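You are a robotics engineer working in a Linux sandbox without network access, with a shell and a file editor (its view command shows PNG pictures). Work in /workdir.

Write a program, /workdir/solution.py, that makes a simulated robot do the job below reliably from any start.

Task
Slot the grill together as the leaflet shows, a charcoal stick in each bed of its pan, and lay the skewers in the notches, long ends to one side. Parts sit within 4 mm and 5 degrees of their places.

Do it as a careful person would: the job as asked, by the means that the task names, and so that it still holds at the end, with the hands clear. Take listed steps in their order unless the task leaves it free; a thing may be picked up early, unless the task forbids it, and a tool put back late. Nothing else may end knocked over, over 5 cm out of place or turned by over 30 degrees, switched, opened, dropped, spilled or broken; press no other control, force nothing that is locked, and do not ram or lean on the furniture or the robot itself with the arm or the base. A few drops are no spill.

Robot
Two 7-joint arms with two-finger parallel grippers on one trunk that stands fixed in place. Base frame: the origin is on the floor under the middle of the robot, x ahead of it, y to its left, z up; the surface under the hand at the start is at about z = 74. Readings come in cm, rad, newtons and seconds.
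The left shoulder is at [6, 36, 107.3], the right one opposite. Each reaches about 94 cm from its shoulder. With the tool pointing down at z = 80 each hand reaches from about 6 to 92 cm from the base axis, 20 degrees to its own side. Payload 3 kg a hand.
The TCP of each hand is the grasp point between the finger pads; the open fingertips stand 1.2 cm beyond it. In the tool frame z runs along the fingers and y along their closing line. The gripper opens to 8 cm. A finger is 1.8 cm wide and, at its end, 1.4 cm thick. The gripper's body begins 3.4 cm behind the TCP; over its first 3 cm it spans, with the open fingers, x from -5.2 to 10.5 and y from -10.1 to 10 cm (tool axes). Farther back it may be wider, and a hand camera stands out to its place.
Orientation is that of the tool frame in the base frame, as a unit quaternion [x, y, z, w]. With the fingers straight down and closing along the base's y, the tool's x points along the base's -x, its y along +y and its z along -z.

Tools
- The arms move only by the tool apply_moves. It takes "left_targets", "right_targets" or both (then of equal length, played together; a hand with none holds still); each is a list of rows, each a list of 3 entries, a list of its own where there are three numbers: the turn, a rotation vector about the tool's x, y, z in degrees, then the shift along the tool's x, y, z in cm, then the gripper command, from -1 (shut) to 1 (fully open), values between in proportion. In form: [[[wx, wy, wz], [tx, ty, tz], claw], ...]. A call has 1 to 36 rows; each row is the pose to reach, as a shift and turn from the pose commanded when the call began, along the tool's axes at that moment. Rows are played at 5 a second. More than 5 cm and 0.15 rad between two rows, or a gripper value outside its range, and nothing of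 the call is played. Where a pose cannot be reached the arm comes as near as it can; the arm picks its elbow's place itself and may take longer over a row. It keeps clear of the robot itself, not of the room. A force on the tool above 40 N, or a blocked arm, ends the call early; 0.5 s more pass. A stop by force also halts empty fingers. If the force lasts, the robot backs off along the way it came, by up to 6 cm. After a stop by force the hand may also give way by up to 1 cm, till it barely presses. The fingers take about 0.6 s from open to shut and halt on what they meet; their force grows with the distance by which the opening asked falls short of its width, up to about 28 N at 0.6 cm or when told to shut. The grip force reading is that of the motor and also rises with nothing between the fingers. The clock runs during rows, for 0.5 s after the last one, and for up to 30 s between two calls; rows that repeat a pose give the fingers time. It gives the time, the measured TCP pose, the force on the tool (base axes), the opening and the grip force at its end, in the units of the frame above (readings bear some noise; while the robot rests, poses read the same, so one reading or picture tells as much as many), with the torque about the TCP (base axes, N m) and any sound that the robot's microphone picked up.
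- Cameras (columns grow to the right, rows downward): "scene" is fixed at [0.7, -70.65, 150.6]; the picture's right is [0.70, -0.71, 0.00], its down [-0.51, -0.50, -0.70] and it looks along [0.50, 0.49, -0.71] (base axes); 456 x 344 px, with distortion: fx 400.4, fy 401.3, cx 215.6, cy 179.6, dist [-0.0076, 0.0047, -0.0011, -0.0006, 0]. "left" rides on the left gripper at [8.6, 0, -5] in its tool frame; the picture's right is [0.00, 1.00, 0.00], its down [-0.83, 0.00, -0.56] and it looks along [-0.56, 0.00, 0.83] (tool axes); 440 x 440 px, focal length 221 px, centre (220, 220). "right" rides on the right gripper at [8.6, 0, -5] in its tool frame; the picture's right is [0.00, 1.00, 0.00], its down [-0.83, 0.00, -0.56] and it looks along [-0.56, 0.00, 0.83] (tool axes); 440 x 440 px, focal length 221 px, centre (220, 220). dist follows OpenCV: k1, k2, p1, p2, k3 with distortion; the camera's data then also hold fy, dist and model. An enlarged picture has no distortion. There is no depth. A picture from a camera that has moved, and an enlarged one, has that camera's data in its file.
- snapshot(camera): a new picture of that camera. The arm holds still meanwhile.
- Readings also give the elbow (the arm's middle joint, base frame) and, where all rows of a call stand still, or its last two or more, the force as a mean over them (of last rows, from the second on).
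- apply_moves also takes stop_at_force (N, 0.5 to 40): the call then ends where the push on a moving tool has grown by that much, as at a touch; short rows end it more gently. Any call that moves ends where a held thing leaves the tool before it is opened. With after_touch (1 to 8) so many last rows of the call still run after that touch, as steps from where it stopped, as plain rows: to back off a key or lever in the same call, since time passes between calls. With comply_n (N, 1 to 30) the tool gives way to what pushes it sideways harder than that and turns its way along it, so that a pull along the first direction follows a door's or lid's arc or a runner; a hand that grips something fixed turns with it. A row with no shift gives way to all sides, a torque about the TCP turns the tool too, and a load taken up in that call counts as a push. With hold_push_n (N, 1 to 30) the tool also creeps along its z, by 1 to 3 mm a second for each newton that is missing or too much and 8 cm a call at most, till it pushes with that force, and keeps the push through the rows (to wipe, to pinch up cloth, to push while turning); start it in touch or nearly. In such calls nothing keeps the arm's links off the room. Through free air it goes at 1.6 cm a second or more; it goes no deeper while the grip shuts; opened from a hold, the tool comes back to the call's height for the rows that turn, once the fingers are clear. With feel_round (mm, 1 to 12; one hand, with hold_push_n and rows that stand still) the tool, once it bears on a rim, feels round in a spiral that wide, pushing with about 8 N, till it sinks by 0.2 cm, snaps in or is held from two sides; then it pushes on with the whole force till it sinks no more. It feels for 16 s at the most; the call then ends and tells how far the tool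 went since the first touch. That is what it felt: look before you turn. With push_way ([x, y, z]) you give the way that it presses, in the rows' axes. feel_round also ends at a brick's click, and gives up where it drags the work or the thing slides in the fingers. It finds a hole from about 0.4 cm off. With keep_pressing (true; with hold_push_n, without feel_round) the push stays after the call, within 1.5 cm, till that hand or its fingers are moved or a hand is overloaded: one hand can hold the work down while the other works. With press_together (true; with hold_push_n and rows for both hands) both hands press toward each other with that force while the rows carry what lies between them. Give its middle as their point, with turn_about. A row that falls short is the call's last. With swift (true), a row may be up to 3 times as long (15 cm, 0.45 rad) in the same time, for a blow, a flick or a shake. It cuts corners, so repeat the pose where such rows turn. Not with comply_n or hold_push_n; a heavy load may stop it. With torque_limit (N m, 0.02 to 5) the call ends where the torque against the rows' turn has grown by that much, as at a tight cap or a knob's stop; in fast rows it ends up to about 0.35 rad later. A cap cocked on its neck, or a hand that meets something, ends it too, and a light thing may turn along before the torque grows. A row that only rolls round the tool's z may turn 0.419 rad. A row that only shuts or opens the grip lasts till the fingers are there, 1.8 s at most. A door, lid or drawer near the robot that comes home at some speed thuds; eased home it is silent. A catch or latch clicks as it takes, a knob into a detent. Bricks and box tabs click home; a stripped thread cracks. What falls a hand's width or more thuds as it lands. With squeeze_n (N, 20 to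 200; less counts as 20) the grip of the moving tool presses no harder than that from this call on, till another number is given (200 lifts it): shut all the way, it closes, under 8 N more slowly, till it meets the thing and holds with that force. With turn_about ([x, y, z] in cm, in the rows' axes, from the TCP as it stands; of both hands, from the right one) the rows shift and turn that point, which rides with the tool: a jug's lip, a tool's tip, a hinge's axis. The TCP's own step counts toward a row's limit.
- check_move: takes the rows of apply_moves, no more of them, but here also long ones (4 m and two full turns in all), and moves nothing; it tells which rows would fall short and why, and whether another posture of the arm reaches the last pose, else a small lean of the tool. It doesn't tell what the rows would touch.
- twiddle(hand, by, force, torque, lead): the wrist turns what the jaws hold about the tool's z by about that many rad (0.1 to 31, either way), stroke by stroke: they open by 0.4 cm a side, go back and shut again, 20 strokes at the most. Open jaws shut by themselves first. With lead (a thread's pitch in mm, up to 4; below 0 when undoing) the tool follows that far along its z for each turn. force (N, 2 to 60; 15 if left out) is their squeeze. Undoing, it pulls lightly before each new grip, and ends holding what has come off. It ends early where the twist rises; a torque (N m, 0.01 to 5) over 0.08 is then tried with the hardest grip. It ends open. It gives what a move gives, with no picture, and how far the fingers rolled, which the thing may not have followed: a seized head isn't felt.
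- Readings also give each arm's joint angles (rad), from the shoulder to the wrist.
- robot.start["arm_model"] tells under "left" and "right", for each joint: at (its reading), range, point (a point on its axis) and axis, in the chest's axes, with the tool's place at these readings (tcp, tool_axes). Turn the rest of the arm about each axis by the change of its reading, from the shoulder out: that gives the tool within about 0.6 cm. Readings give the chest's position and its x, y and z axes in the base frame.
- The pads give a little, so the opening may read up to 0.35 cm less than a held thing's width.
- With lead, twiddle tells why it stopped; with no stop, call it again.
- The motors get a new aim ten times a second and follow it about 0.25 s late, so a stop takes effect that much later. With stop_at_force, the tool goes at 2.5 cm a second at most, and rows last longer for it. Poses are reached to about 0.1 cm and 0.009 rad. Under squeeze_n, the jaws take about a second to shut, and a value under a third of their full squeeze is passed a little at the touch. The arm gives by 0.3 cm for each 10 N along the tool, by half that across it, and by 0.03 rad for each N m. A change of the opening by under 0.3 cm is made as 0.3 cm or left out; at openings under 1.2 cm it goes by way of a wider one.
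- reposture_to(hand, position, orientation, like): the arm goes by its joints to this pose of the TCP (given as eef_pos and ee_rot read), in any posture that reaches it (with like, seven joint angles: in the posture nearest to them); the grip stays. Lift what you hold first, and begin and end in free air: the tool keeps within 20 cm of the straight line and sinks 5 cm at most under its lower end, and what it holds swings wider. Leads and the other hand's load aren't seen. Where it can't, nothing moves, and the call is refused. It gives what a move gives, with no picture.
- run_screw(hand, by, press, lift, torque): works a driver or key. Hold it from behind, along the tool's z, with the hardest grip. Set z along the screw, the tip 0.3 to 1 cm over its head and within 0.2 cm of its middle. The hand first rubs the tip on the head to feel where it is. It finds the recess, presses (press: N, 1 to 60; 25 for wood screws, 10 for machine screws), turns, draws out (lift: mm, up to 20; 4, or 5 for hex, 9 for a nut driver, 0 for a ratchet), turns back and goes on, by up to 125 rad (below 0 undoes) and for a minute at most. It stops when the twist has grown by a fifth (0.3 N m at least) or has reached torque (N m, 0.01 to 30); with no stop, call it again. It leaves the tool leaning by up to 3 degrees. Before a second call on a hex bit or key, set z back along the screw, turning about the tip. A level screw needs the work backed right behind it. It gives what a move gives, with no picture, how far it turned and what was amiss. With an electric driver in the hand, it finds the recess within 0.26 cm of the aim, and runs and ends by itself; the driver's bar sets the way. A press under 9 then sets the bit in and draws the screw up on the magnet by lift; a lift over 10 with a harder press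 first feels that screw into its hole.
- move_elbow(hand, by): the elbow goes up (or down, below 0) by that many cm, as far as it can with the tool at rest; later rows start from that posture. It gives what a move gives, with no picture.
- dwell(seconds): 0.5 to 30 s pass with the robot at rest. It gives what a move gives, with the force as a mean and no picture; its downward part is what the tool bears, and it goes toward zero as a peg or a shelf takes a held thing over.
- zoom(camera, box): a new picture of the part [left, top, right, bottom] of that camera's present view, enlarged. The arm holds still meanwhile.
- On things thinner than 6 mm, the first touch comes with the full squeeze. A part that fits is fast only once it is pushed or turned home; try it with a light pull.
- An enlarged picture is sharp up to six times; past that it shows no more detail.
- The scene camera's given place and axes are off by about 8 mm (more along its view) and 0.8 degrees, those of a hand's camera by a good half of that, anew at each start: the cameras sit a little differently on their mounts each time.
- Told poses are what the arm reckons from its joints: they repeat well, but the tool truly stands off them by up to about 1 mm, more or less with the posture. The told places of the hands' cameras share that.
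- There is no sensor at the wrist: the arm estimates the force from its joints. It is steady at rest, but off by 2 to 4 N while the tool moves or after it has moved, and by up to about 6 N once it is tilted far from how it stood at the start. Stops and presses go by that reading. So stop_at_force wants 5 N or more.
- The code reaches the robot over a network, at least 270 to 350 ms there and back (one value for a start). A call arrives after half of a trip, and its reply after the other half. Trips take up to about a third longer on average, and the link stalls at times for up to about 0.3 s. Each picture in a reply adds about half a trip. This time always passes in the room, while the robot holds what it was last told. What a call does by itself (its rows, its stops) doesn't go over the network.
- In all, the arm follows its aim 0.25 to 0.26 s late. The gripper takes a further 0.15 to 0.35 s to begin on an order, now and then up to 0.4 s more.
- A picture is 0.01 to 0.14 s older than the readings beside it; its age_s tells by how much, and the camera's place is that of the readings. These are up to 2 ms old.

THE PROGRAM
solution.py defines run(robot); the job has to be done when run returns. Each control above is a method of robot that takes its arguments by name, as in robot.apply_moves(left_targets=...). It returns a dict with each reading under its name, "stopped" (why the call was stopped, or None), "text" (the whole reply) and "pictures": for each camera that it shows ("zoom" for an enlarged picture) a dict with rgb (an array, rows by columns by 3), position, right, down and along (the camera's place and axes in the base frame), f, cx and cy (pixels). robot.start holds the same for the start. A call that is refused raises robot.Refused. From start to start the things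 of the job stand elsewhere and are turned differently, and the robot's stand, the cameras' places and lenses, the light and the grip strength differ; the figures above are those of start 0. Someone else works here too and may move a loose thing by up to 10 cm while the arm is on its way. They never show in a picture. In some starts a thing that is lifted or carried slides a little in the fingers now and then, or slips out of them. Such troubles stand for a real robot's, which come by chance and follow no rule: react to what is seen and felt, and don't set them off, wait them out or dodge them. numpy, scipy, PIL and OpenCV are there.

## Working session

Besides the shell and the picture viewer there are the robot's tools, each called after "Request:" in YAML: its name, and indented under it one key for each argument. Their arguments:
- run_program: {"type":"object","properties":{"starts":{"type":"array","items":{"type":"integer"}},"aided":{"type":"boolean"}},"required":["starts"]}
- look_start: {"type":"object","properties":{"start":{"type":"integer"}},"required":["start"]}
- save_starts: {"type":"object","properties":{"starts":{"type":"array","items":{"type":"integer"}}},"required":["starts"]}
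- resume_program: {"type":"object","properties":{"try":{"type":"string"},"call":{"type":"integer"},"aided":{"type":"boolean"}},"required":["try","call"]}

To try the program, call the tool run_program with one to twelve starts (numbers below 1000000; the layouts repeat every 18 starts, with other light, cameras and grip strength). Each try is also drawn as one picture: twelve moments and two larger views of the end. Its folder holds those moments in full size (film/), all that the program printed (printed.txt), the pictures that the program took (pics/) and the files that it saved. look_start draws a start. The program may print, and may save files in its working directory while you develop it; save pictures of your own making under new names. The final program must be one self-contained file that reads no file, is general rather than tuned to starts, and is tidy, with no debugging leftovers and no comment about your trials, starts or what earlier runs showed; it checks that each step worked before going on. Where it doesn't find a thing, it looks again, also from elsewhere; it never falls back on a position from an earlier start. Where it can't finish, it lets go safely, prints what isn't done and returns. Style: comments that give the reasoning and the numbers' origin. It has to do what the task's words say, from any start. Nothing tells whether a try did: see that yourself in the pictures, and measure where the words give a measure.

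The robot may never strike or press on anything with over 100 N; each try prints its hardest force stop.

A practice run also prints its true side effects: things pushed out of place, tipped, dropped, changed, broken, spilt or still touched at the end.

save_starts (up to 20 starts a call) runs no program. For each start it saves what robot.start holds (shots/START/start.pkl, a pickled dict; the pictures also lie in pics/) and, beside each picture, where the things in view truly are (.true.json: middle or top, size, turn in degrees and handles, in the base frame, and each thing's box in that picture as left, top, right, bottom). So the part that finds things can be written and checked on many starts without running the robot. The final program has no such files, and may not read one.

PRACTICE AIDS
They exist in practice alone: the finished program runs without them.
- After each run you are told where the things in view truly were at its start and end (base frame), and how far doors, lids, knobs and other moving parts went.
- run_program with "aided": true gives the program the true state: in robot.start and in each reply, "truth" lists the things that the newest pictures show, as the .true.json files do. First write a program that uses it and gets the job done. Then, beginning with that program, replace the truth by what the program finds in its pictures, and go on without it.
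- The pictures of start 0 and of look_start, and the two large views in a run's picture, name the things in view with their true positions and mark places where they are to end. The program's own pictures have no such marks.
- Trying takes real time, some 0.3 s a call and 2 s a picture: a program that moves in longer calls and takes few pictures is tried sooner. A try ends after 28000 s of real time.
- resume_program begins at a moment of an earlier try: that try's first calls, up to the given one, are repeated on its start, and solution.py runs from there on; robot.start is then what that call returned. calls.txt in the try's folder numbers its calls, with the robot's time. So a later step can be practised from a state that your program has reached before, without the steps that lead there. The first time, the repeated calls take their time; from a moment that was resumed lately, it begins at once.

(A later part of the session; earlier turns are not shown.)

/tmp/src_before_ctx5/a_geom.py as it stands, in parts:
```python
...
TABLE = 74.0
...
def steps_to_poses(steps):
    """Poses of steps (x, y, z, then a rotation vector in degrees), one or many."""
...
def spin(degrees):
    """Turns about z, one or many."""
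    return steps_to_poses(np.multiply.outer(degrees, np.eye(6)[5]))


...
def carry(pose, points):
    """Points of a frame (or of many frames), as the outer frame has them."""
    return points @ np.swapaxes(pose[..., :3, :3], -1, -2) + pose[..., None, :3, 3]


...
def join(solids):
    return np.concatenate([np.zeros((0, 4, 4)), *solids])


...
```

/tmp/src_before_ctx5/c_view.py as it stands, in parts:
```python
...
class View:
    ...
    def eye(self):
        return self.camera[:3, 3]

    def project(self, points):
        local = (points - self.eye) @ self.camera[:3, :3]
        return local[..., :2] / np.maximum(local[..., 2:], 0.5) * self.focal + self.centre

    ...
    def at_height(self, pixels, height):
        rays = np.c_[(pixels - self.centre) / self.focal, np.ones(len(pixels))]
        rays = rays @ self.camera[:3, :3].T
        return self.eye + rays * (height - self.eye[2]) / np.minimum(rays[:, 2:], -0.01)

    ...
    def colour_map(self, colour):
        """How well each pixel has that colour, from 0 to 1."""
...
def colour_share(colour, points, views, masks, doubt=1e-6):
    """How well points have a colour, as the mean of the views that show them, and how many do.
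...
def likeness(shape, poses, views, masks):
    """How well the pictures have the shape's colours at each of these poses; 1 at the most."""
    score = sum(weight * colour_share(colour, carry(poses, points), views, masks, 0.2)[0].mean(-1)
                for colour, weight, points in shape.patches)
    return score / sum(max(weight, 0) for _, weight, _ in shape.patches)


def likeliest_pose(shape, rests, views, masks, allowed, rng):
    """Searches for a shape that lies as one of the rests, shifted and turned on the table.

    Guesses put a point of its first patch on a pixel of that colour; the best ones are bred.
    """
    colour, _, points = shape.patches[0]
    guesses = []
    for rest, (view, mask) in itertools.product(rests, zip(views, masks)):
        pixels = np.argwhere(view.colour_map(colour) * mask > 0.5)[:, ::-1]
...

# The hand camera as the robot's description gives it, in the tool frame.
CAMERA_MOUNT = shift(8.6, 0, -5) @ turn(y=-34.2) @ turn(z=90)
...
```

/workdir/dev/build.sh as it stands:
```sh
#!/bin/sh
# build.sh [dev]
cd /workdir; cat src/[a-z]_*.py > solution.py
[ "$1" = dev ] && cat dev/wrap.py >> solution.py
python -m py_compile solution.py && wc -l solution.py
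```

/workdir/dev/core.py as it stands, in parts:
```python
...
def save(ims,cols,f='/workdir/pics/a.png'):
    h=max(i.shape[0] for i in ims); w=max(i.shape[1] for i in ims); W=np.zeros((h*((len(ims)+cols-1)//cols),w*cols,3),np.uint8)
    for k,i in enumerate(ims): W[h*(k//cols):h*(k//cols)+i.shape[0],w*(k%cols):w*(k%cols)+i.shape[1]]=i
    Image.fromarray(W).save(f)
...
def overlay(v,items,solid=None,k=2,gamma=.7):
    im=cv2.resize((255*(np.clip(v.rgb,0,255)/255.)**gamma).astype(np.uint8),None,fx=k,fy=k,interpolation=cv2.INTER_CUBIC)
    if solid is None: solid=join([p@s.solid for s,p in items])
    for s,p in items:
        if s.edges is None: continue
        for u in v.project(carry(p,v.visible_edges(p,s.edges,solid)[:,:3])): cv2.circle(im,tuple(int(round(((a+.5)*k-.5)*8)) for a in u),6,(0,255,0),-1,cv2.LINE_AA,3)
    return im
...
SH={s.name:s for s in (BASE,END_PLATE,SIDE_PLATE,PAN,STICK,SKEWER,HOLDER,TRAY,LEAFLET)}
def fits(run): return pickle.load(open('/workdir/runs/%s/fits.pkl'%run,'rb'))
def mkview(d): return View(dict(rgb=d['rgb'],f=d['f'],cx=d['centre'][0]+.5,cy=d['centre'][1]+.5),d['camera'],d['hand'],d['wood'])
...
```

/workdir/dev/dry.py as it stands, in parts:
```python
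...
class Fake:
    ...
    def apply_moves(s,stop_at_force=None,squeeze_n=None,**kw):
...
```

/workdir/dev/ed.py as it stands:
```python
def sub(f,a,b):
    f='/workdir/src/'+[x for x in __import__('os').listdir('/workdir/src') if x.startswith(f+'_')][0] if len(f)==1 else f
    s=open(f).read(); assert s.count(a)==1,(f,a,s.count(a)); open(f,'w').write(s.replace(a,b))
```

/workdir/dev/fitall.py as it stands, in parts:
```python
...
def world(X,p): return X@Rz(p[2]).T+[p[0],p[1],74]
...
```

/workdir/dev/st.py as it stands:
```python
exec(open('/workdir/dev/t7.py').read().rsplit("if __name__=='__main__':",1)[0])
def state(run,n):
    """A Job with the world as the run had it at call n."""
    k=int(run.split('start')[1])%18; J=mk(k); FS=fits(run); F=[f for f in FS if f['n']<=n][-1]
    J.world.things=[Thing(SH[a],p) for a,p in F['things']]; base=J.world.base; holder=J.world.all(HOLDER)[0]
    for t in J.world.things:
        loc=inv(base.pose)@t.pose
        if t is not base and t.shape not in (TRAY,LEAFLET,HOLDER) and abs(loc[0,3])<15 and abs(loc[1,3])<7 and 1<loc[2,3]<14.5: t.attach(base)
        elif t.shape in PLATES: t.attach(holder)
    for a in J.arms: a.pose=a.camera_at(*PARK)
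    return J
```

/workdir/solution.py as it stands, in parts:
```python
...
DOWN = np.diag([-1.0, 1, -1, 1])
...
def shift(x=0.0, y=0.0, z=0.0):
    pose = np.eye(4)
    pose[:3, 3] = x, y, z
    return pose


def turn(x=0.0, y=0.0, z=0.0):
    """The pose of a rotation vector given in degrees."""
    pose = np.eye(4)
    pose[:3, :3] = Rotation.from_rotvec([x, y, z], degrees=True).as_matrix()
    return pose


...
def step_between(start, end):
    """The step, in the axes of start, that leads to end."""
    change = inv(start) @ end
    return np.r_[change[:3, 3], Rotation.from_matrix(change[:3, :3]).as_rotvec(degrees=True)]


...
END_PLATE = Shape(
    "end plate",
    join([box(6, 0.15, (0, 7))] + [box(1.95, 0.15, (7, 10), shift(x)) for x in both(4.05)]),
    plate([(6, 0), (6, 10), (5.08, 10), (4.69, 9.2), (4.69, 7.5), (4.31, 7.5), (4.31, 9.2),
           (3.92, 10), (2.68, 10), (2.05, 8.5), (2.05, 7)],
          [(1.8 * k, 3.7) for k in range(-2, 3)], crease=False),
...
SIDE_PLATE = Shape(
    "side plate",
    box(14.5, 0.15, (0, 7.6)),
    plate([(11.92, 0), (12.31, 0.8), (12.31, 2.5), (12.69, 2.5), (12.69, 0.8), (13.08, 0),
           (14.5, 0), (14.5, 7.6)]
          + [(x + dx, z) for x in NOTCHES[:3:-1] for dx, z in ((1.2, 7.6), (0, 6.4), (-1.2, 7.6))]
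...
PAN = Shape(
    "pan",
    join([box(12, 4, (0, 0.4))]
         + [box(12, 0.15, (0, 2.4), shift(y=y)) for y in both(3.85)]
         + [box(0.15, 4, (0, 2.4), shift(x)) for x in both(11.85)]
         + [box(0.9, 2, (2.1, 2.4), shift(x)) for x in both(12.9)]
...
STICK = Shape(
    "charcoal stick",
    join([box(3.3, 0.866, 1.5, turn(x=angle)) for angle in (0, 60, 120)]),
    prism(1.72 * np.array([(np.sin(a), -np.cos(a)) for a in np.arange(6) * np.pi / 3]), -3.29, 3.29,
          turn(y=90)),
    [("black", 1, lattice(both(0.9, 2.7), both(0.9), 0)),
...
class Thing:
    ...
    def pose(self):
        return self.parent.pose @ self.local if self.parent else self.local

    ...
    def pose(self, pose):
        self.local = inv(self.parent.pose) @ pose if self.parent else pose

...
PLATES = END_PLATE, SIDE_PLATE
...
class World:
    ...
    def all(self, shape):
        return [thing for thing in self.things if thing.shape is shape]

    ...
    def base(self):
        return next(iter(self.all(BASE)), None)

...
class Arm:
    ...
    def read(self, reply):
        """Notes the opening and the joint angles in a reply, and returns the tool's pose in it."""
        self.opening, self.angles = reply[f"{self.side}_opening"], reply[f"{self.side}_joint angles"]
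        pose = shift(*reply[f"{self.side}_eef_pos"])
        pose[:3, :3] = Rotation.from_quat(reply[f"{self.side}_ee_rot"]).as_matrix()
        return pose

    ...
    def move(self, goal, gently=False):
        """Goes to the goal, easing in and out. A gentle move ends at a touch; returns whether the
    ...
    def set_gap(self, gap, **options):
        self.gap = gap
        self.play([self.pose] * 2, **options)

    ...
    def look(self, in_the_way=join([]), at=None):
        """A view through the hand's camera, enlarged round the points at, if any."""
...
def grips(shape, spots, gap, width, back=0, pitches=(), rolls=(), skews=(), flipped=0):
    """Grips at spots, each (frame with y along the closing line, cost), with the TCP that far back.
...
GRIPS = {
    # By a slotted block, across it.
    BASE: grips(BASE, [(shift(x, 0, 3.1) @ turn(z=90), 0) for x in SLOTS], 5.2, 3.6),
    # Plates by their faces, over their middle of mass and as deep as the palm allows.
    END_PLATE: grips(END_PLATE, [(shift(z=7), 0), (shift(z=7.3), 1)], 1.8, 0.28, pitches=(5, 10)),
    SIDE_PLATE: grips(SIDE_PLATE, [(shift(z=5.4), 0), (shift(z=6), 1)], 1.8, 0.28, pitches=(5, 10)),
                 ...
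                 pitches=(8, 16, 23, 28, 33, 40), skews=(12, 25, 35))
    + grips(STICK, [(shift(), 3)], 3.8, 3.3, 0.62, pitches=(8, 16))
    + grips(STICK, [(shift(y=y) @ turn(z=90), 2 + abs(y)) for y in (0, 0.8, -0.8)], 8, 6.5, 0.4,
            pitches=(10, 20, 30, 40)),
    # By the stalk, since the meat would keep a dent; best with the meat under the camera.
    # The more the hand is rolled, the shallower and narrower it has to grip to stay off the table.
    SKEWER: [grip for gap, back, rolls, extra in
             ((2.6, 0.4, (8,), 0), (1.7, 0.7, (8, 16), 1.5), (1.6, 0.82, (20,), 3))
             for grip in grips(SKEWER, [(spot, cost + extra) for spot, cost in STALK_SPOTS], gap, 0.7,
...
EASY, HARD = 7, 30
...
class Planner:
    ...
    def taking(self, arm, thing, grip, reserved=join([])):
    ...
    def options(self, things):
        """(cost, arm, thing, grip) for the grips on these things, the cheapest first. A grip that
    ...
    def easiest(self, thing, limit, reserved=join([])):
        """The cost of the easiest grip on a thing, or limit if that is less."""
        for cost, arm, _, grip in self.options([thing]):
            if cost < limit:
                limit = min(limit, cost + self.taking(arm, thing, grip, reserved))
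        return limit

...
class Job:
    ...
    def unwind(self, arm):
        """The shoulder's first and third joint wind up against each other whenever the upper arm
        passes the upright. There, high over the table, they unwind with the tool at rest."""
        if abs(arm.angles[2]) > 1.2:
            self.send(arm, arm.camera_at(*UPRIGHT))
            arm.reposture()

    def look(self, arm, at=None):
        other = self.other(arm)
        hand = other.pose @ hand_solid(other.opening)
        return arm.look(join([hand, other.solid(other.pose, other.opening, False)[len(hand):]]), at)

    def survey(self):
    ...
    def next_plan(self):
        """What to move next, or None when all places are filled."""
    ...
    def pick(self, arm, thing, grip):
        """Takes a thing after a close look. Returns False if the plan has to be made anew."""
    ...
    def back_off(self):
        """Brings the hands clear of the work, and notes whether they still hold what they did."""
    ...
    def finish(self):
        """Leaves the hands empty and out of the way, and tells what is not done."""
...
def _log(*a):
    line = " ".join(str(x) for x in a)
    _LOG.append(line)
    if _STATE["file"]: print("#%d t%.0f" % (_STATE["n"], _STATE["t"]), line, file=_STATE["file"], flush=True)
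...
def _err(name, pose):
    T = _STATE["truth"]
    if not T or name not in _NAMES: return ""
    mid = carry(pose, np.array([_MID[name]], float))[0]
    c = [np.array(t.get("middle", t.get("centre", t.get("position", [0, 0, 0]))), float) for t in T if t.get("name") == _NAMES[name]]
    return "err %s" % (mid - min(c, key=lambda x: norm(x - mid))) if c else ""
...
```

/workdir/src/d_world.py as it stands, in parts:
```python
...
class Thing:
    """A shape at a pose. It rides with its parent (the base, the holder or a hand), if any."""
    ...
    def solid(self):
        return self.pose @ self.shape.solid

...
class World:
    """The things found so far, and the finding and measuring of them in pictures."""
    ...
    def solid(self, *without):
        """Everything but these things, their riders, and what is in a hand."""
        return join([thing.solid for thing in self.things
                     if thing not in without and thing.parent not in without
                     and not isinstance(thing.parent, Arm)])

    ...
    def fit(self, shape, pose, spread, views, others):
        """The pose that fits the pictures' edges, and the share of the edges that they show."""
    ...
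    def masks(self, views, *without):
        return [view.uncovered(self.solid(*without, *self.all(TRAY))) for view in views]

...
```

```bash
cd /workdir; cp solution.py dev/keep_solution.py; cat > dev/lift.py <<'EOF'
def run(robot):
    import numpy as np
    rows=[[[0,0,0],[0,0,-float(z)],-1] for z in ZS]
    r=robot.apply_moves(left_targets=rows)
    print(r['stopped'], r['left_eef_pos'], r['left_opening'], r['time']-robot.start['time'])
    print([l for l in r['text'].split('\n') if 'sound' in l or 'hear' in l or 'thud' in l])
    robot.dwell(seconds=1)
EOF
(echo "ZS=[2,6,10,13,14,14,14,14,14,14,14,14]"; cat dev/lift.py) > solution.py; sed -n 110,114p runs/020_start6/calls.txt | cut -c1-120
```

```text
110 288.4 s apply_moves
111 293.8 s apply_moves
112 295.4 s apply_moves
113 297.0 s apply_moves
114 298.2 s apply_moves
```

Request:
resume_program:
  try: "020_start6"
  call: 112
  aided: true

```text
start 6: the program ran to its end; ended at 299 s after 2 calls; force stops 0; side effects: none; picture: runs/021_start6/film.png
truly, at the start (base frame, cm): grill base middle [75.1, -11.6, 76.0], turned -179.0 degrees; grill end plate middle [61.7, 10.3, 79.8], turned -92.0 degrees; notched side plate middle [62.0, 18.3, 78.6], turned -2.0 degrees; grill end plate middle [61.6, 6.3, 79.8], turned -92.0 degrees; notched side plate middle [61.9, 14.3, 78.6], turned -2.0 degrees; charcoal pan middle [48.9, -13.6, 75.2], turned -94.0 degrees; charcoal stick middle [44.4, 9.5, 75.5], turned 90.0 degrees; charcoal stick middle [61.2, 31.5, 75.5], turned -24.0 degrees; charcoal stick middle [83.2, 4.5, 75.5], turned -137.0 degrees; charcoal stick middle [89.2, 25.4, 75.5], turned -2.0 degrees; pork skewer middle [48.1, -52.2, 76.1], turned 13.0 degrees;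 pork skewer middle [52.3, -51.2, 76.1], turned 13.0 degrees; pork skewer middle [56.5, -50.3, 76.1], turned 13.0 degrees; pork skewer middle [60.7, -49.3, 76.1], turned 13.0 degrees; pork skewer middle [69.8, -29.6, 75.1], turned 67.0 degrees; pork skewer middle [69.1, -47.4, 76.1], turned 13.0 degrees
truly, at the end (base frame, cm): grill base middle [73.6, -8.5, 76.0], turned -119.0 degrees; grill end plate middle [61.7, 10.3, 79.8], turned -92.0 degrees; notched side plate middle [62.0, 18.3, 78.6], turned -2.0 degrees; grill end plate middle [67.6, -19.5, 80.6], turned -119.0 degrees; notched side plate middle [61.9, 14.3, 78.6], turned -2.0 degrees; charcoal pan middle [48.9, -13.6, 75.2], turned -94.0 degrees; charcoal stick middle [44.4, 9.5, 75.5], turned 90.0 degrees; charcoal stick middle [61.2, 31.5, 75.5], turned -24.0 degrees; charcoal stick middle [90.9, 7.3, 75.5], turned -129.0 degrees; charcoal stick middle [89.2, 25.4, 75.5], turned -2.0 degrees; pork skewer middle [48.1, -52.2, 76.1], turned 13.0 degrees; pork skewer middle [52.3, -51.2, 76.1], turned 13.0 degrees; pork skewer middle [56.5, -50.3, 76.1], turned 13.0 degrees; pork skewer middle [60.7, -49.3, 76.1], turned 13.0 degrees; pork skewer middle [56.6, -31.6, 75.1], turned 120.0 degrees; pork skewer middle [69.1, -47.4, 76.1], turned 13.0 degrees
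stopped in row 3 (left hand): the held thing left the tool; the commanded pose is now the measured one [60.87, 10.25, 90.93] 0.0 1.5
[]
```

```bash
cd /workdir; (echo "ZS=[0.25*k for k in range(1,37)]"; cat dev/lift.py) > solution.py; sed -n 79,83p runs/020_start20/calls.txt
```

```text
79 200.2 s apply_moves
80 201.8 s apply_moves
81 203.3 s apply_moves
82 205.5 s apply_moves
83 206.8 s apply_moves
```

Request:
resume_program:
  try: "020_start6"
  call: 112

```text
start 6: the program ran to its end; ended at 306 s after 2 calls; force stops 0; side effects: sg end1 is still touched; picture: runs/022_start6/film.png
truly, at the start (base frame, cm): grill base middle [75.1, -11.6, 76.0], turned -179.0 degrees; grill end plate middle [61.7, 10.3, 79.8], turned -92.0 degrees; notched side plate middle [62.0, 18.3, 78.6], turned -2.0 degrees; grill end plate middle [61.6, 6.3, 79.8], turned -92.0 degrees; notched side plate middle [61.9, 14.3, 78.6], turned -2.0 degrees; charcoal pan middle [48.9, -13.6, 75.2], turned -94.0 degrees; charcoal stick middle [44.4, 9.5, 75.5], turned 90.0 degrees; charcoal stick middle [61.2, 31.5, 75.5], turned -24.0 degrees; charcoal stick middle [83.2, 4.5, 75.5], turned -137.0 degrees; charcoal stick middle [89.2, 25.4, 75.5], turned -2.0 degrees; pork skewer middle [48.1, -52.2, 76.1], turned 13.0 degrees; pork skewer middle [52.3, -51.2, 76.1], turned 13.0 degrees; pork skewer middle [56.5, -50.3, 76.1], turned 13.0 degrees; pork skewer middle [60.7, -49.3, 76.1], turned 13.0 degrees; pork skewer middle [69.8, -29.6, 75.1], turned 67.0 degrees; pork skewer middle [69.1, -47.4, 76.1], turned 13.0 degrees
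truly, at the end (base frame, cm): grill base middle [73.6, -8.5, 76.0], turned -119.0 degrees; grill end plate middle [61.0, 10.2, 88.7], turned -92.0 degrees; notched side plate middle [62.0, 18.3, 78.6], turned -2.0 degrees; grill end plate middle [67.6, -19.5, 80.6], turned -119.0 degrees; notched side plate middle [61.9, 14.3, 78.6], turned -2.0 degrees; charcoal pan middle [48.9, -13.6, 75.2], turned -94.0 degrees; charcoal stick middle [44.4, 9.5, 75.5], turned 90.0 degrees; charcoal stick middle [90.9, 7.3, 75.5], turned -129.0 degrees; charcoal stick middle [89.2, 25.4, 75.5], turned -2.0 degrees; pork skewer middle [48.1, -52.2, 76.1], turned 13.0 degrees; pork skewer middle [52.3, -51.2, 76.1], turned 13.0 degrees; pork skewer middle [56.5, -50.3, 76.1], turned 13.0 degrees; pork skewer middle [60.7, -49.3, 76.1], turned 13.0 degrees; pork skewer middle [56.6, -31.6, 75.1], turned 120.0 degrees; pork skewer middle [69.1, -47.4, 76.1], turned 13.0 degrees; pork skewer middle [73.3, -46.5, 76.1], turned 13.0 degrees
None [60.9, 10.18, 90.62] 0.28 8.100000000000023
[]
```

```bash
cd /workdir; cat > /tmp/e.py <<'EOF'
exec(open('/workdir/dev/ed.py').read())
sub('f','''    + grips(STICK, [(shift(), 3)], 3.8, 3.3, 0.62, pitches=(8, 16))
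''','''    + grips(STICK, [(shift(), 3)], 3.8, 3.3, 0.62, pitches=(8, 16))
    + grips(STICK, [(shift(x), 7) for x in (0, 2.2, -2.2)], 5.2, 3.3, 0.7, pitches=(28, 33, 40),
            rolls=(10,), skews=(12,))
''')
sub('f','((2.6, 0.4, (8,), 0),','((2.6, 0.5, (8,), 0),')
sub('g','abs(arm.angles[2]) > 1.2','abs(arm.angles[2]) > 0.8')
EOF
python /tmp/e.py; cat > /tmp/a.py <<'EOF'
exec(open('/workdir/dev/st.py').read())
J=state('020_start6',68); P=J.planner
t=max(J.world.all(STICK),key=lambda t:t.pose[0,3]); print(P.easiest(t,HARD), len(GRIPS[STICK]))
J.world.base.pose=shift(73.5,-8.5,74)@turn(z=61.5)
t0=time.time(); p=J.next_plan(); print(p.thing.shape.name,p.cost,p.thing.pose[:3,3],p.target[:3,3],step_between(DOWN,p.grip.pick),time.time()-t0)
J=state('020_start6',298); P=J.planner
t=max(J.world.all(STICK),key=lambda t:t.pose[0,3]); print(P.easiest(t,HARD))
EOF
python /tmp/a.py
cat > dev/probe.py <<'EOF'

# ================================================================ probe: let large parts fall
def _probe(robot):
    job = Job(robot); job.survey(); W = job.world
    rng = np.random.default_rng(int(abs(robot.start["left_eef_pos"][0]) * 100))
    E, S = W.all(END_PLATE), W.all(SIDE_PLATE)
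    order = [(E[1], 6.5), (S[1], 13), (S[0], 13), (E[0], 9), (S[1], 8), (S[0], 10), (E[1], 13), (W.all(PAN)[0], rng.uniform(4, 15))]
    for thing, h in order:
        try:
            opts = [o for o in job.planner.options([thing])]
            c, arm, _, grip = min(opts[:20], key=lambda o: o[0] + job.planner.taking(o[1], thing, o[3]))
            _log("PLAN probe", thing.shape.name)
            was, parent = thing.pose, thing.parent
            if job.pick(arm, thing, grip):
                arm.move(shift(z=h) @ arm.origin[0])
                arm.held = None; thing.parent = parent; thing.pose = was
                arm.set_gap(1.5); arm.move(shift(z=5) @ arm.pose); job.look(arm)
                e = _err(thing.shape.name, was); print(thing.shape.name[:4], "%.0f" % h, e)
                if thing.shape in PLATES and norm([float(x) for x in e[5:-1].split()]) > 1: order[:] = order[:order.index((thing, h)) + 1] + order[-1:]
        except Trouble as t:
            print("probe", thing.shape.name, t); job.back_off(); job.survey()
    job.finish()
_run = _probe
EOF
dev/build.sh dev; cat dev/probe.py >> solution.py
```

```text
30 1338
end plate 0.06066512453446321 [61.49  6.27 74.77] [ 67.54 -19.49  75.6 ] [   0.    0.   -7.   -0.   -0. -180.] 0.599585771560669
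30
1785 solution.py
```

Request:
run_program:
  starts: [1,4,8,10]
  aided: true

```text
start 1: the program ran to its end; ended at 339 s after 138 calls; force stops 0; side effects: none; picture: runs/023_start1/film.png
truly, at the start (base frame, cm): grill base middle [67.6, -4.0, 76.0], turned -85.0 degrees; grill end plate middle [57.5, 20.7, 79.8], turned -86.0 degrees; notched side plate middle [56.9, 28.7, 78.6], turned 4.0 degrees; grill end plate middle [57.8, 16.7, 79.8], turned -86.0 degrees; notched side plate middle [57.2, 24.7, 78.6], turned 4.0 degrees; charcoal pan middle [47.3, -1.7, 75.2], turned -107.0 degrees; charcoal stick middle [82.9, 39.3, 75.5], turned 84.0 degrees; charcoal stick middle [86.3, 5.7, 75.5], turned -47.0 degrees; charcoal stick middle [46.6, 39.2, 75.5], turned -47.0 degrees; charcoal stick middle [78.3, 17.7, 75.5], turned 18.0 degrees; pork skewer middle [45.1, -36.9, 76.1], turned 4.0 degrees; pork skewer middle [49.3, -36.6, 76.1], turned 4.0 degrees; pork skewer middle [53.6, -36.2, 76.1], turned 4.0 degrees; pork skewer middle [57.9, -35.9, 76.1], turned 4.0 degrees; pork skewer middle [62.2, -35.6, 76.1], turned 4.0 degrees; pork skewer middle [66.5, -35.3, 76.1], turned 4.0 degrees
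truly, at the end (base frame, cm): grill base middle [67.6, -4.0, 76.0], turned -85.0 degrees; grill end plate middle [57.4, 21.1, 79.8], turned -86.0 degrees; notched side plate middle [57.0, 29.1, 78.6], turned 4.0 degrees; grill end plate middle [57.8, 17.1, 79.8], turned -86.0 degrees; notched side plate middle [57.0, 25.2, 78.6], turned 4.0 degrees; charcoal pan middle [47.4, -1.6, 75.2], turned -107.0 degrees; charcoal stick middle [82.9, 39.3, 75.5], turned 84.0 degrees; charcoal stick middle [86.3, 5.7, 75.5], turned -47.0 degrees; charcoal stick middle [46.6, 39.2, 75.5], turned -47.0 degrees; charcoal stick middle [78.3, 17.7, 75.5], turned 18.0 degrees; pork skewer middle [45.1, -36.9, 76.1], turned 4.0 degrees; pork skewer middle [49.3, -36.6, 76.1], turned 4.0 degrees; pork skewer middle [53.6, -36.2, 76.1], turned 4.0 degrees; pork skewer middle [57.9, -35.9, 76.1], turned 4.0 degrees; pork skewer middle [62.2, -35.6, 76.1], turned 4.0 degrees; pork skewer middle [66.5, -35.3, 76.1], turned 4.0 degrees
end  6 err [-0.06  0.   -0.05]
side 13 err [-0.1  -0.3  -0.09]
side 13 err [ 0.07 -0.1  -0.09]
end  9 err [-0.03  0.08 -0.08]
side 8 err [-0.13 -0.31 -0.18]
side 10 err [ 0.15 -0.46 -0.08]
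#107 probe end plate the plate holder is not where it should be
pan 6 err [-0.11  0.01 -0.07]
Not done: 2 x end plate, 1 x pan, 4 x charcoal stick, 2 x side plate, 7 x skewer.
calls 138 time 339 cpu 41

start 4: the program ran to its end; ended at 310 s after 132 calls; force stops 0; side effects: none; picture: runs/023_start4/film.png
truly, at the start (base frame, cm): grill base middle [54.9, -3.5, 76.0], turned -83.0 degrees; grill end plate middle [48.1, 21.1, 79.8], turned -96.0 degrees; notched side plate middle [48.9, 29.0, 78.6], turned -6.0 degrees; grill end plate middle [47.6, 17.1, 79.8], turned -96.0 degrees; notched side plate middle [48.5, 25.1, 78.6], turned -6.0 degrees; charcoal pan middle [39.4, -5.8, 75.2], turned -90.0 degrees; charcoal stick middle [60.4, 36.6, 75.5], turned -90.0 degrees; charcoal stick middle [38.3, 42.0, 75.5], turned -173.0 degrees; charcoal stick middle [49.9, 44.1, 75.5], turned 149.0 degrees; charcoal stick middle [70.2, 2.4, 75.5], turned -130.0 degrees; pork skewer middle [30.7, -25.2, 75.1], turned 178.0 degrees; pork skewer middle [41.0, -39.6, 76.1], turned -174.0 degrees; pork skewer middle [45.7, -39.6, 76.1], turned 2.0 degrees; pork skewer middle [50.0, -39.4, 76.1], turned 2.0 degrees; pork skewer middle [50.0, -23.9, 75.1], turned 83.0 degrees; pork skewer middle [58.6, -39.1, 76.1], turned 2.0 degrees
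truly, at the end (base frame, cm): grill base middle [54.9, -3.5, 76.0], turned -83.0 degrees; grill end plate middle [47.9, 20.9, 79.8], turned -96.0 degrees; notched side plate middle [49.0, 29.0, 78.6], turned -6.0 degrees; grill end plate middle [47.7, 17.1, 79.8], turned -96.0 degrees; notched side plate middle [48.7, 25.0, 78.6], turned -6.0 degrees; charcoal pan middle [39.3, -5.8, 75.2], turned -90.0 degrees; charcoal stick middle [60.4, 36.6, 75.5], turned -90.0 degrees; charcoal stick middle [38.3, 42.0, 75.5], turned -173.0 degrees; charcoal stick middle [49.9, 44.1, 75.5], turned 149.0 degrees; charcoal stick middle [70.2, 2.4, 75.5], turned -130.0 degrees; pork skewer middle [30.7, -25.2, 75.1], turned 178.0 degrees; pork skewer middle [41.0, -39.6, 76.1], turned -174.0 degrees; pork skewer middle [45.7, -39.6, 76.1], turned 2.0 degrees; pork skewer middle [50.0, -39.4, 76.1], turned 2.0 degrees; pork skewer middle [50.0, -23.9, 75.1], turned 83.0 degrees; pork skewer middle [58.6, -39.1, 76.1], turned 2.0 degrees
end  6 err [ 0.02  0.04 -0.04]
side 13 err [ 0.03  0.06 -0.11]
side 13 err [-0.28  0.03 -0.07]
end  9 err [ 0.01 -0.02 -0.09]
side 8 err [-0.07 -0.06 -0.22]
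side 10 err [-0.23 -0.07 -0.06]
end  13 err [0.24 0.14 0.07]
pan 11 err [ 0.14 -0.01 -0.09]
Not done: 2 x end plate, 1 x pan, 4 x charcoal stick, 2 x side plate, 7 x skewer.
calls 132 time 310 cpu 32

start 8: the program ran to its end; ended at 351 s after 148 calls; force stops 0; side effects: none; picture: runs/023_start8/film.png
truly, at the start (base frame, cm): grill base middle [67.0, -7.7, 76.0], turned -169.0 degrees; grill end plate middle [51.4, 11.8, 79.8], turned -89.0 degrees; notched side plate middle [51.3, 19.8, 78.6], turned 1.0 degrees; grill end plate middle [51.5, 7.8, 79.8], turned -89.0 degrees; notched side plate middle [51.4, 15.8, 78.6], turned 1.0 degrees; charcoal pan middle [33.0, -13.6, 75.2], turned -88.0 degrees; charcoal stick middle [42.7, 31.6, 75.5], turned -85.0 degrees; charcoal stick middle [42.9, -5.8, 75.5], turned -40.0 degrees; charcoal stick middle [80.3, 17.5, 75.5], turned 38.0 degrees; charcoal stick middle [67.1, 9.4, 75.5], turned 177.0 degrees; pork skewer middle [38.7, -50.5, 76.1], turned 9.0 degrees; pork skewer middle [43.0, -49.8, 76.1], turned 9.0 degrees; pork skewer middle [47.2, -49.1, 76.1], turned 9.0 degrees; pork skewer middle [53.4, -47.3, 76.1], turned 5.0 degrees; pork skewer middle [42.5, -23.8, 75.1], turned 178.0 degrees; pork skewer middle [60.0, -47.1, 76.1], turned 9.0 degrees
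truly, at the end (base frame, cm): grill base middle [67.0, -7.7, 76.0], turned -169.0 degrees; grill end plate middle [51.4, 12.0, 79.8], turned -88.0 degrees; notched side plate middle [51.2, 19.9, 78.6], turned 1.0 degrees; grill end plate middle [51.6, 7.9, 79.8], turned -89.0 degrees; notched side plate middle [51.2, 16.0, 78.6], turned 1.0 degrees; charcoal pan middle [33.1, -13.5, 75.2], turned -88.0 degrees; charcoal stick middle [42.7, 31.6, 75.5], turned -85.0 degrees; charcoal stick middle [42.9, -5.8, 75.5], turned -40.0 degrees; charcoal stick middle [80.3, 17.5, 75.5], turned 38.0 degrees; charcoal stick middle [67.1, 9.4, 75.5], turned 177.0 degrees; pork skewer middle [38.7, -50.5, 76.1], turned 9.0 degrees; pork skewer middle [43.0, -49.8, 76.1], turned 9.0 degrees; pork skewer middle [47.2, -49.1, 76.1], turned 9.0 degrees; pork skewer middle [53.4, -47.3, 76.1], turned 5.0 degrees; pork skewer middle [42.5, -23.8, 75.1], turned 178.0 degrees; pork skewer middle [60.0, -47.1, 76.1], turned 9.0 degrees
end  6 err [ 0.09 -0.08 -0.09]
side 13 err [-0.   -0.27 -0.08]
side 13 err [ 0.09 -0.16 -0.  ]
end  9 err [-0.04 -0.34 -0.03]
side 8 err [-0.05 -0.07 -0.12]
#101 probe side plate the side plate slipped out of the fingers
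end  13 err [ 0.08 -0.18 -0.07]
pan 8 err [ 0.01 -0.17 -0.12]
Not done: 2 x end plate, 1 x pan, 4 x charcoal stick, 2 x side plate, 7 x skewer.
calls 148 time 351 cpu 37

start 10: the program ran to its end; ended at 168 s after 66 calls; force stops 0; side effects: none; picture: runs/023_start10/film.png
truly, at the start (base frame, cm): grill base middle [63.6, -10.2, 76.0], turned -85.0 degrees; grill end plate middle [68.3, 14.2, 79.8], turned -94.0 degrees; notched side plate middle [68.9, 22.2, 78.6], turned -4.0 degrees; grill end plate middle [68.0, 10.2, 79.8], turned -94.0 degrees; notched side plate middle [68.6, 18.2, 78.6], turned -4.0 degrees; charcoal pan middle [47.2, -5.9, 75.2], turned -87.0 degrees; charcoal stick middle [44.8, 21.7, 75.5], turned 124.0 degrees; charcoal stick middle [43.3, 12.6, 75.5], turned -109.0 degrees; charcoal stick middle [53.7, 36.6, 75.5], turned 133.0 degrees; charcoal stick middle [79.9, 32.8, 75.5], turned 177.0 degrees; pork skewer middle [49.2, -45.6, 76.1], turned 0.0 degrees; pork skewer middle [53.5, -45.6, 76.1], turned 0.0 degrees; pork skewer middle [42.7, -40.7, 75.1], turned -174.0 degrees; pork skewer middle [62.1, -45.5, 76.1], turned 0.0 degrees; pork skewer middle [66.4, -45.5, 76.1], turned 0.0 degrees; pork skewer middle [79.7, -14.4, 75.1], turned -173.0 degrees
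truly, at the end (base frame, cm): grill base middle [63.6, -10.2, 76.0], turned -85.0 degrees; grill end plate middle [68.3, 14.3, 79.8], turned -94.0 degrees; notched side plate middle [67.0, 22.5, 78.6], turned -4.0 degrees; grill end plate middle [68.0, 10.3, 79.8], turned -94.0 degrees; notched side plate middle [68.6, 18.3, 78.6], turned -4.0 degrees; charcoal pan middle [47.2, -5.8, 75.2], turned -86.0 degrees; charcoal stick middle [44.8, 21.7, 75.5], turned 124.0 degrees; charcoal stick middle [43.3, 12.6, 75.5], turned -109.0 degrees; charcoal stick middle [53.7, 36.6, 75.5], turned 133.0 degrees; charcoal stick middle [79.9, 32.8, 75.5], turned 177.0 degrees; pork skewer middle [49.2, -45.6, 76.1], turned 0.0 degrees; pork skewer middle [53.5, -45.6, 76.1], turned 0.0 degrees; pork skewer middle [42.7, -40.7, 75.1], turned -174.0 degrees; pork skewer middle [62.1, -45.5, 76.1], turned 0.0 degrees; pork skewer middle [66.4, -45.5, 76.1], turned 0.0 degrees; pork skewer middle [79.7, -14.4, 75.1], turned -173.0 degrees
end  6 err [0.09 0.08 0.02]
side 13 err [ 1.91 -0.33 -0.08]
pan 12 err [ 0.1  -0.04 -0.07]
Not done: 2 x end plate, 1 x pan, 4 x charcoal stick, 2 x side plate, 7 x skewer.
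calls 66 time 167 cpu 22
```

```bash
cd /workdir; cat > dev/lift2.py <<'EOF'
def run(robot):
    import numpy as np
    def go(zs):
        return robot.apply_moves(left_targets=[[[0,0,0],[0,0,-float(z)],-1] for z in zs])
    go([0.65,1.85,2.5])
    s=np.linspace(0,1,8)[1:]; s=s*s*(3-2*s)
    r=go(H*s)
    print(r['stopped'], r['left_eef_pos'], r['left_opening'])
    robot.dwell(seconds=1)
EOF
(echo "H=7"; cat dev/lift2.py) > solution.py
```

```text
(no output)
```

Request:
resume_program:
  try: "020_start20"
  call: 80

```text
start 20: the program ran to its end; ended at 208 s after 3 calls; force stops 0; side effects: sg pan is still touched; picture: runs/024_start20/film.png
truly, at the start (base frame, cm): grill base middle [65.2, -9.0, 76.0], turned -84.0 degrees; grill end plate middle [59.1, 14.8, 79.8], turned -94.0 degrees; notched side plate middle [59.6, 22.7, 78.6], turned -4.0 degrees; grill end plate middle [58.8, 10.8, 79.8], turned -94.0 degrees; notched side plate middle [59.3, 18.8, 78.6], turned -4.0 degrees; charcoal pan middle [48.7, -9.2, 75.2], turned 83.0 degrees; charcoal stick middle [79.3, 30.7, 75.5], turned 45.0 degrees; charcoal stick middle [43.6, 11.1, 75.5], turned -139.0 degrees; charcoal stick middle [57.0, 32.1, 75.5], turned -3.0 degrees; charcoal stick middle [82.3, 18.4, 75.5], turned 13.0 degrees; pork skewer middle [48.0, -39.9, 76.1], turned -5.0 degrees; pork skewer middle [42.2, -38.2, 75.1], turned 178.0 degrees; pork skewer middle [56.6, -40.7, 76.1], turned -5.0 degrees; pork skewer middle [60.8, -41.1, 76.1], turned -5.0 degrees; pork skewer middle [65.1, -41.5, 76.1], turned -5.0 degrees; pork skewer middle [69.4, -41.9, 76.1], turned -5.0 degrees
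truly, at the end (base frame, cm): grill base middle [65.2, -9.0, 76.0], turned -84.0 degrees; grill end plate middle [64.1, 3.5, 80.6], turned -84.0 degrees; notched side plate middle [59.6, 22.7, 78.6], turned -4.0 degrees; grill end plate middle [66.4, -21.4, 80.6], turned -84.0 degrees; notched side plate middle [59.3, 18.8, 78.6], turned -4.0 degrees; charcoal pan middle [48.7, -9.2, 84.6], turned 84.0 degrees; charcoal stick middle [79.3, 30.7, 75.5], turned 45.0 degrees; charcoal stick middle [43.6, 11.1, 75.5], turned -139.0 degrees; charcoal stick middle [57.0, 32.1, 75.5], turned -3.0 degrees; charcoal stick middle [82.3, 18.4, 75.5], turned 13.0 degrees; pork skewer middle [48.0, -39.9, 76.1], turned -5.0 degrees; pork skewer middle [42.2, -38.2, 75.1], turned 178.0 degrees; pork skewer middle [56.6, -40.7, 76.1], turned -5.0 degrees; pork skewer middle [60.8, -41.1, 76.1], turned -5.0 degrees; pork skewer middle [65.1, -41.5, 76.1], turned -5.0 degrees; pork skewer middle [69.4, -41.9, 76.1], turned -5.0 degrees
None [52.54, -9.74, 85.88] 0.28
```

```bash
cd /workdir; cat > /tmp/e.py <<'EOF'
exec(open('/workdir/dev/ed.py').read())
s=open('/workdir/src/c_view.py').read()
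a=s.index('def likeliest_pose'); b=s.index('# The hand camera as the robot')
s=s[:a]+'''def likeliest_pose(shape, rests, freedom, views, masks, allowed, rng):
    """Searches for a shape that lies as one of the rests, shifted and turned on the table.

    Guesses put a point of its first patch on a pixel of that colour. The best ones are bred, by
    steps in those of the shape's six directions in which it has freedom.
    """
    colour, _, points = shape.patches[0]
    guesses, count = [], 60000 // len(views)
    for view, mask in zip(views, masks):
        pixels = np.argwhere(view.colour_map(colour) * mask > 0.5)[:, ::-1]
        if len(pixels):
            poses = spin(rng.uniform(0, 360, count)) @ rng.choice(rests, count)
            anchors = carry(poses, rng.choice(points, (count, 1)))[:, 0]
            spots = view.at_height(rng.choice(pixels, count), anchors[:, 2:])
            poses[:, :3, 3] += spots - anchors
            agreed = colour_share(colour, spots, views, masks)[0] > 0.4
            guesses.append(poses[agreed & allowed(poses)])
    poses = rng.permutation(join(guesses))[:12000]
    if not len(poses):
        return None
    # Each turn moves the farthest corner as much as a shift does.
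    levers = norm(np.cross(shape.corners[:, None], np.eye(3)), axis=2).max(0)
    for scatter in (1.2, 0.8, 0.5, 0.3, 0.15, 0):
        best = poses[np.argsort(-likeness(shape, poses, views, masks))[:150]]
        steps = rng.normal(size=(1500, 6)) * scatter * freedom * np.r_[1, 1, 1, 57 / levers]
        poses = np.repeat(best, 10, 0) @ steps_to_poses(steps)
        poses = join([best, poses[allowed(poses)]])
    return best[0]


'''+s[b:]
open('/workdir/src/c_view.py','w').write(s)
EOF
python /tmp/e.py; cat > dev/ask.py <<'EOF'
exec(open('/workdir/dev/core.py').read())
FS=fits('020_start20'); G=[f for f in FS if f['n']<=100 and len(f['views'])==8][-1]
views=[mkview(v) for v in G['views']]; W=World(); W.things=[Thing(SH[a],p) for a,p in G['things'] if a!='pan']
shape=PAN; near=np.array([48.7,-9.2]); masks=W.masks(views)
for seed in range(5):
    rng=np.random.default_rng(seed); t0=time.time()
    tilts=steps_to_poses(rng.normal(size=(300,6))*[0,0,0,30,8,0])
    low=lambda poses: carry(poses,shape.corners)[...,2].min(-1)
    rests=steps_to_poses(np.outer(TABLE-low(tilts),np.eye(6)[2]))@tilts
    allowed=lambda poses:(norm(poses[:,:2,3]-near,axis=1)<20)&(abs(low(poses)-TABLE-.7)<1.3)
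    g=likeliest_pose(shape,rests,np.array([1,1,.5,.5,.5,1]),views,masks,allowed,rng)
    print(step_between(np.eye(4),g),'%.2f'%likeness(shape,g,views,masks),'%.1f'%(time.time()-t0))
    for sc in (1,2):
        p,s=W.fit(shape,g,sc*np.array([.5,.5,.5,6,2,2]),views,W.solid())
        print('   ',carry(p,np.array([[0,0,1.2]]))[0],p[:3,2],'%.2f %.2f'%(s,likeness(shape,p,views,masks)),low(p))
ims=[]
for v in views[:3]+views[4:7]:
    im=overlay(v,[(shape,p)],join([W.solid(),p@shape.solid]),3); c=(v.project(p[None,:3,3])[0]*3).astype(int); c=np.clip(c,200,1120); ims.append(im[c[1]-200:c[1]+200,c[0]-200:c[0]+200])
save(ims,3)
EOF
python dev/ask.py
```

```text
[ 55.19  -9.95  76.33  -9.86 -19.25  85.  ] 0.84 0.9
    [ 55.18 -10.02  77.32] [-0.19 -0.12  0.98] 0.85 0.73 73.83400494004965
    [ 55.18 -10.02  77.31] [-0.18 -0.12  0.98] 0.85 0.74 73.82247231565282
[ 54.1   -9.85  76.22  -0.07  11.54 -92.15] 0.83 0.6
    [ 55.15 -10.02  77.32] [-0.17 -0.12  0.98] 0.85 0.74 73.91724007029858
    [ 55.17 -10.02  77.31] [-0.18 -0.12  0.98] 0.86 0.74 73.85321748031757
[ 55.06  -9.73  76.33   0.18 -13.38  86.27] 0.84 0.6
    [ 55.18 -10.02  77.31] [-0.18 -0.12  0.98] 0.85 0.74 73.82419131499162
    [ 55.18 -10.02  77.31] [-0.18 -0.12  0.98] 0.85 0.74 73.82543657499389
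[ 55.35  -9.5   78.41  -5.86 -30.34  82.65] 0.83 0.6
    [ 55.18 -10.02  77.32] [-0.19 -0.13  0.97] 0.84 0.74 73.78944522381646
    [ 55.18 -10.02  77.31] [-0.18 -0.12  0.98] 0.85 0.74 73.8152542455308
[ 55.26  -9.76  76.63  -8.28 -19.57  85.8 ] 0.85 0.6
    [ 55.18 -10.02  77.31] [-0.18 -0.12  0.98] 0.85 0.74 73.8238324265392
    [ 55.18 -10.02  77.31] [-0.18 -0.12  0.98] 0.85 0.74 73.82966401668348
```

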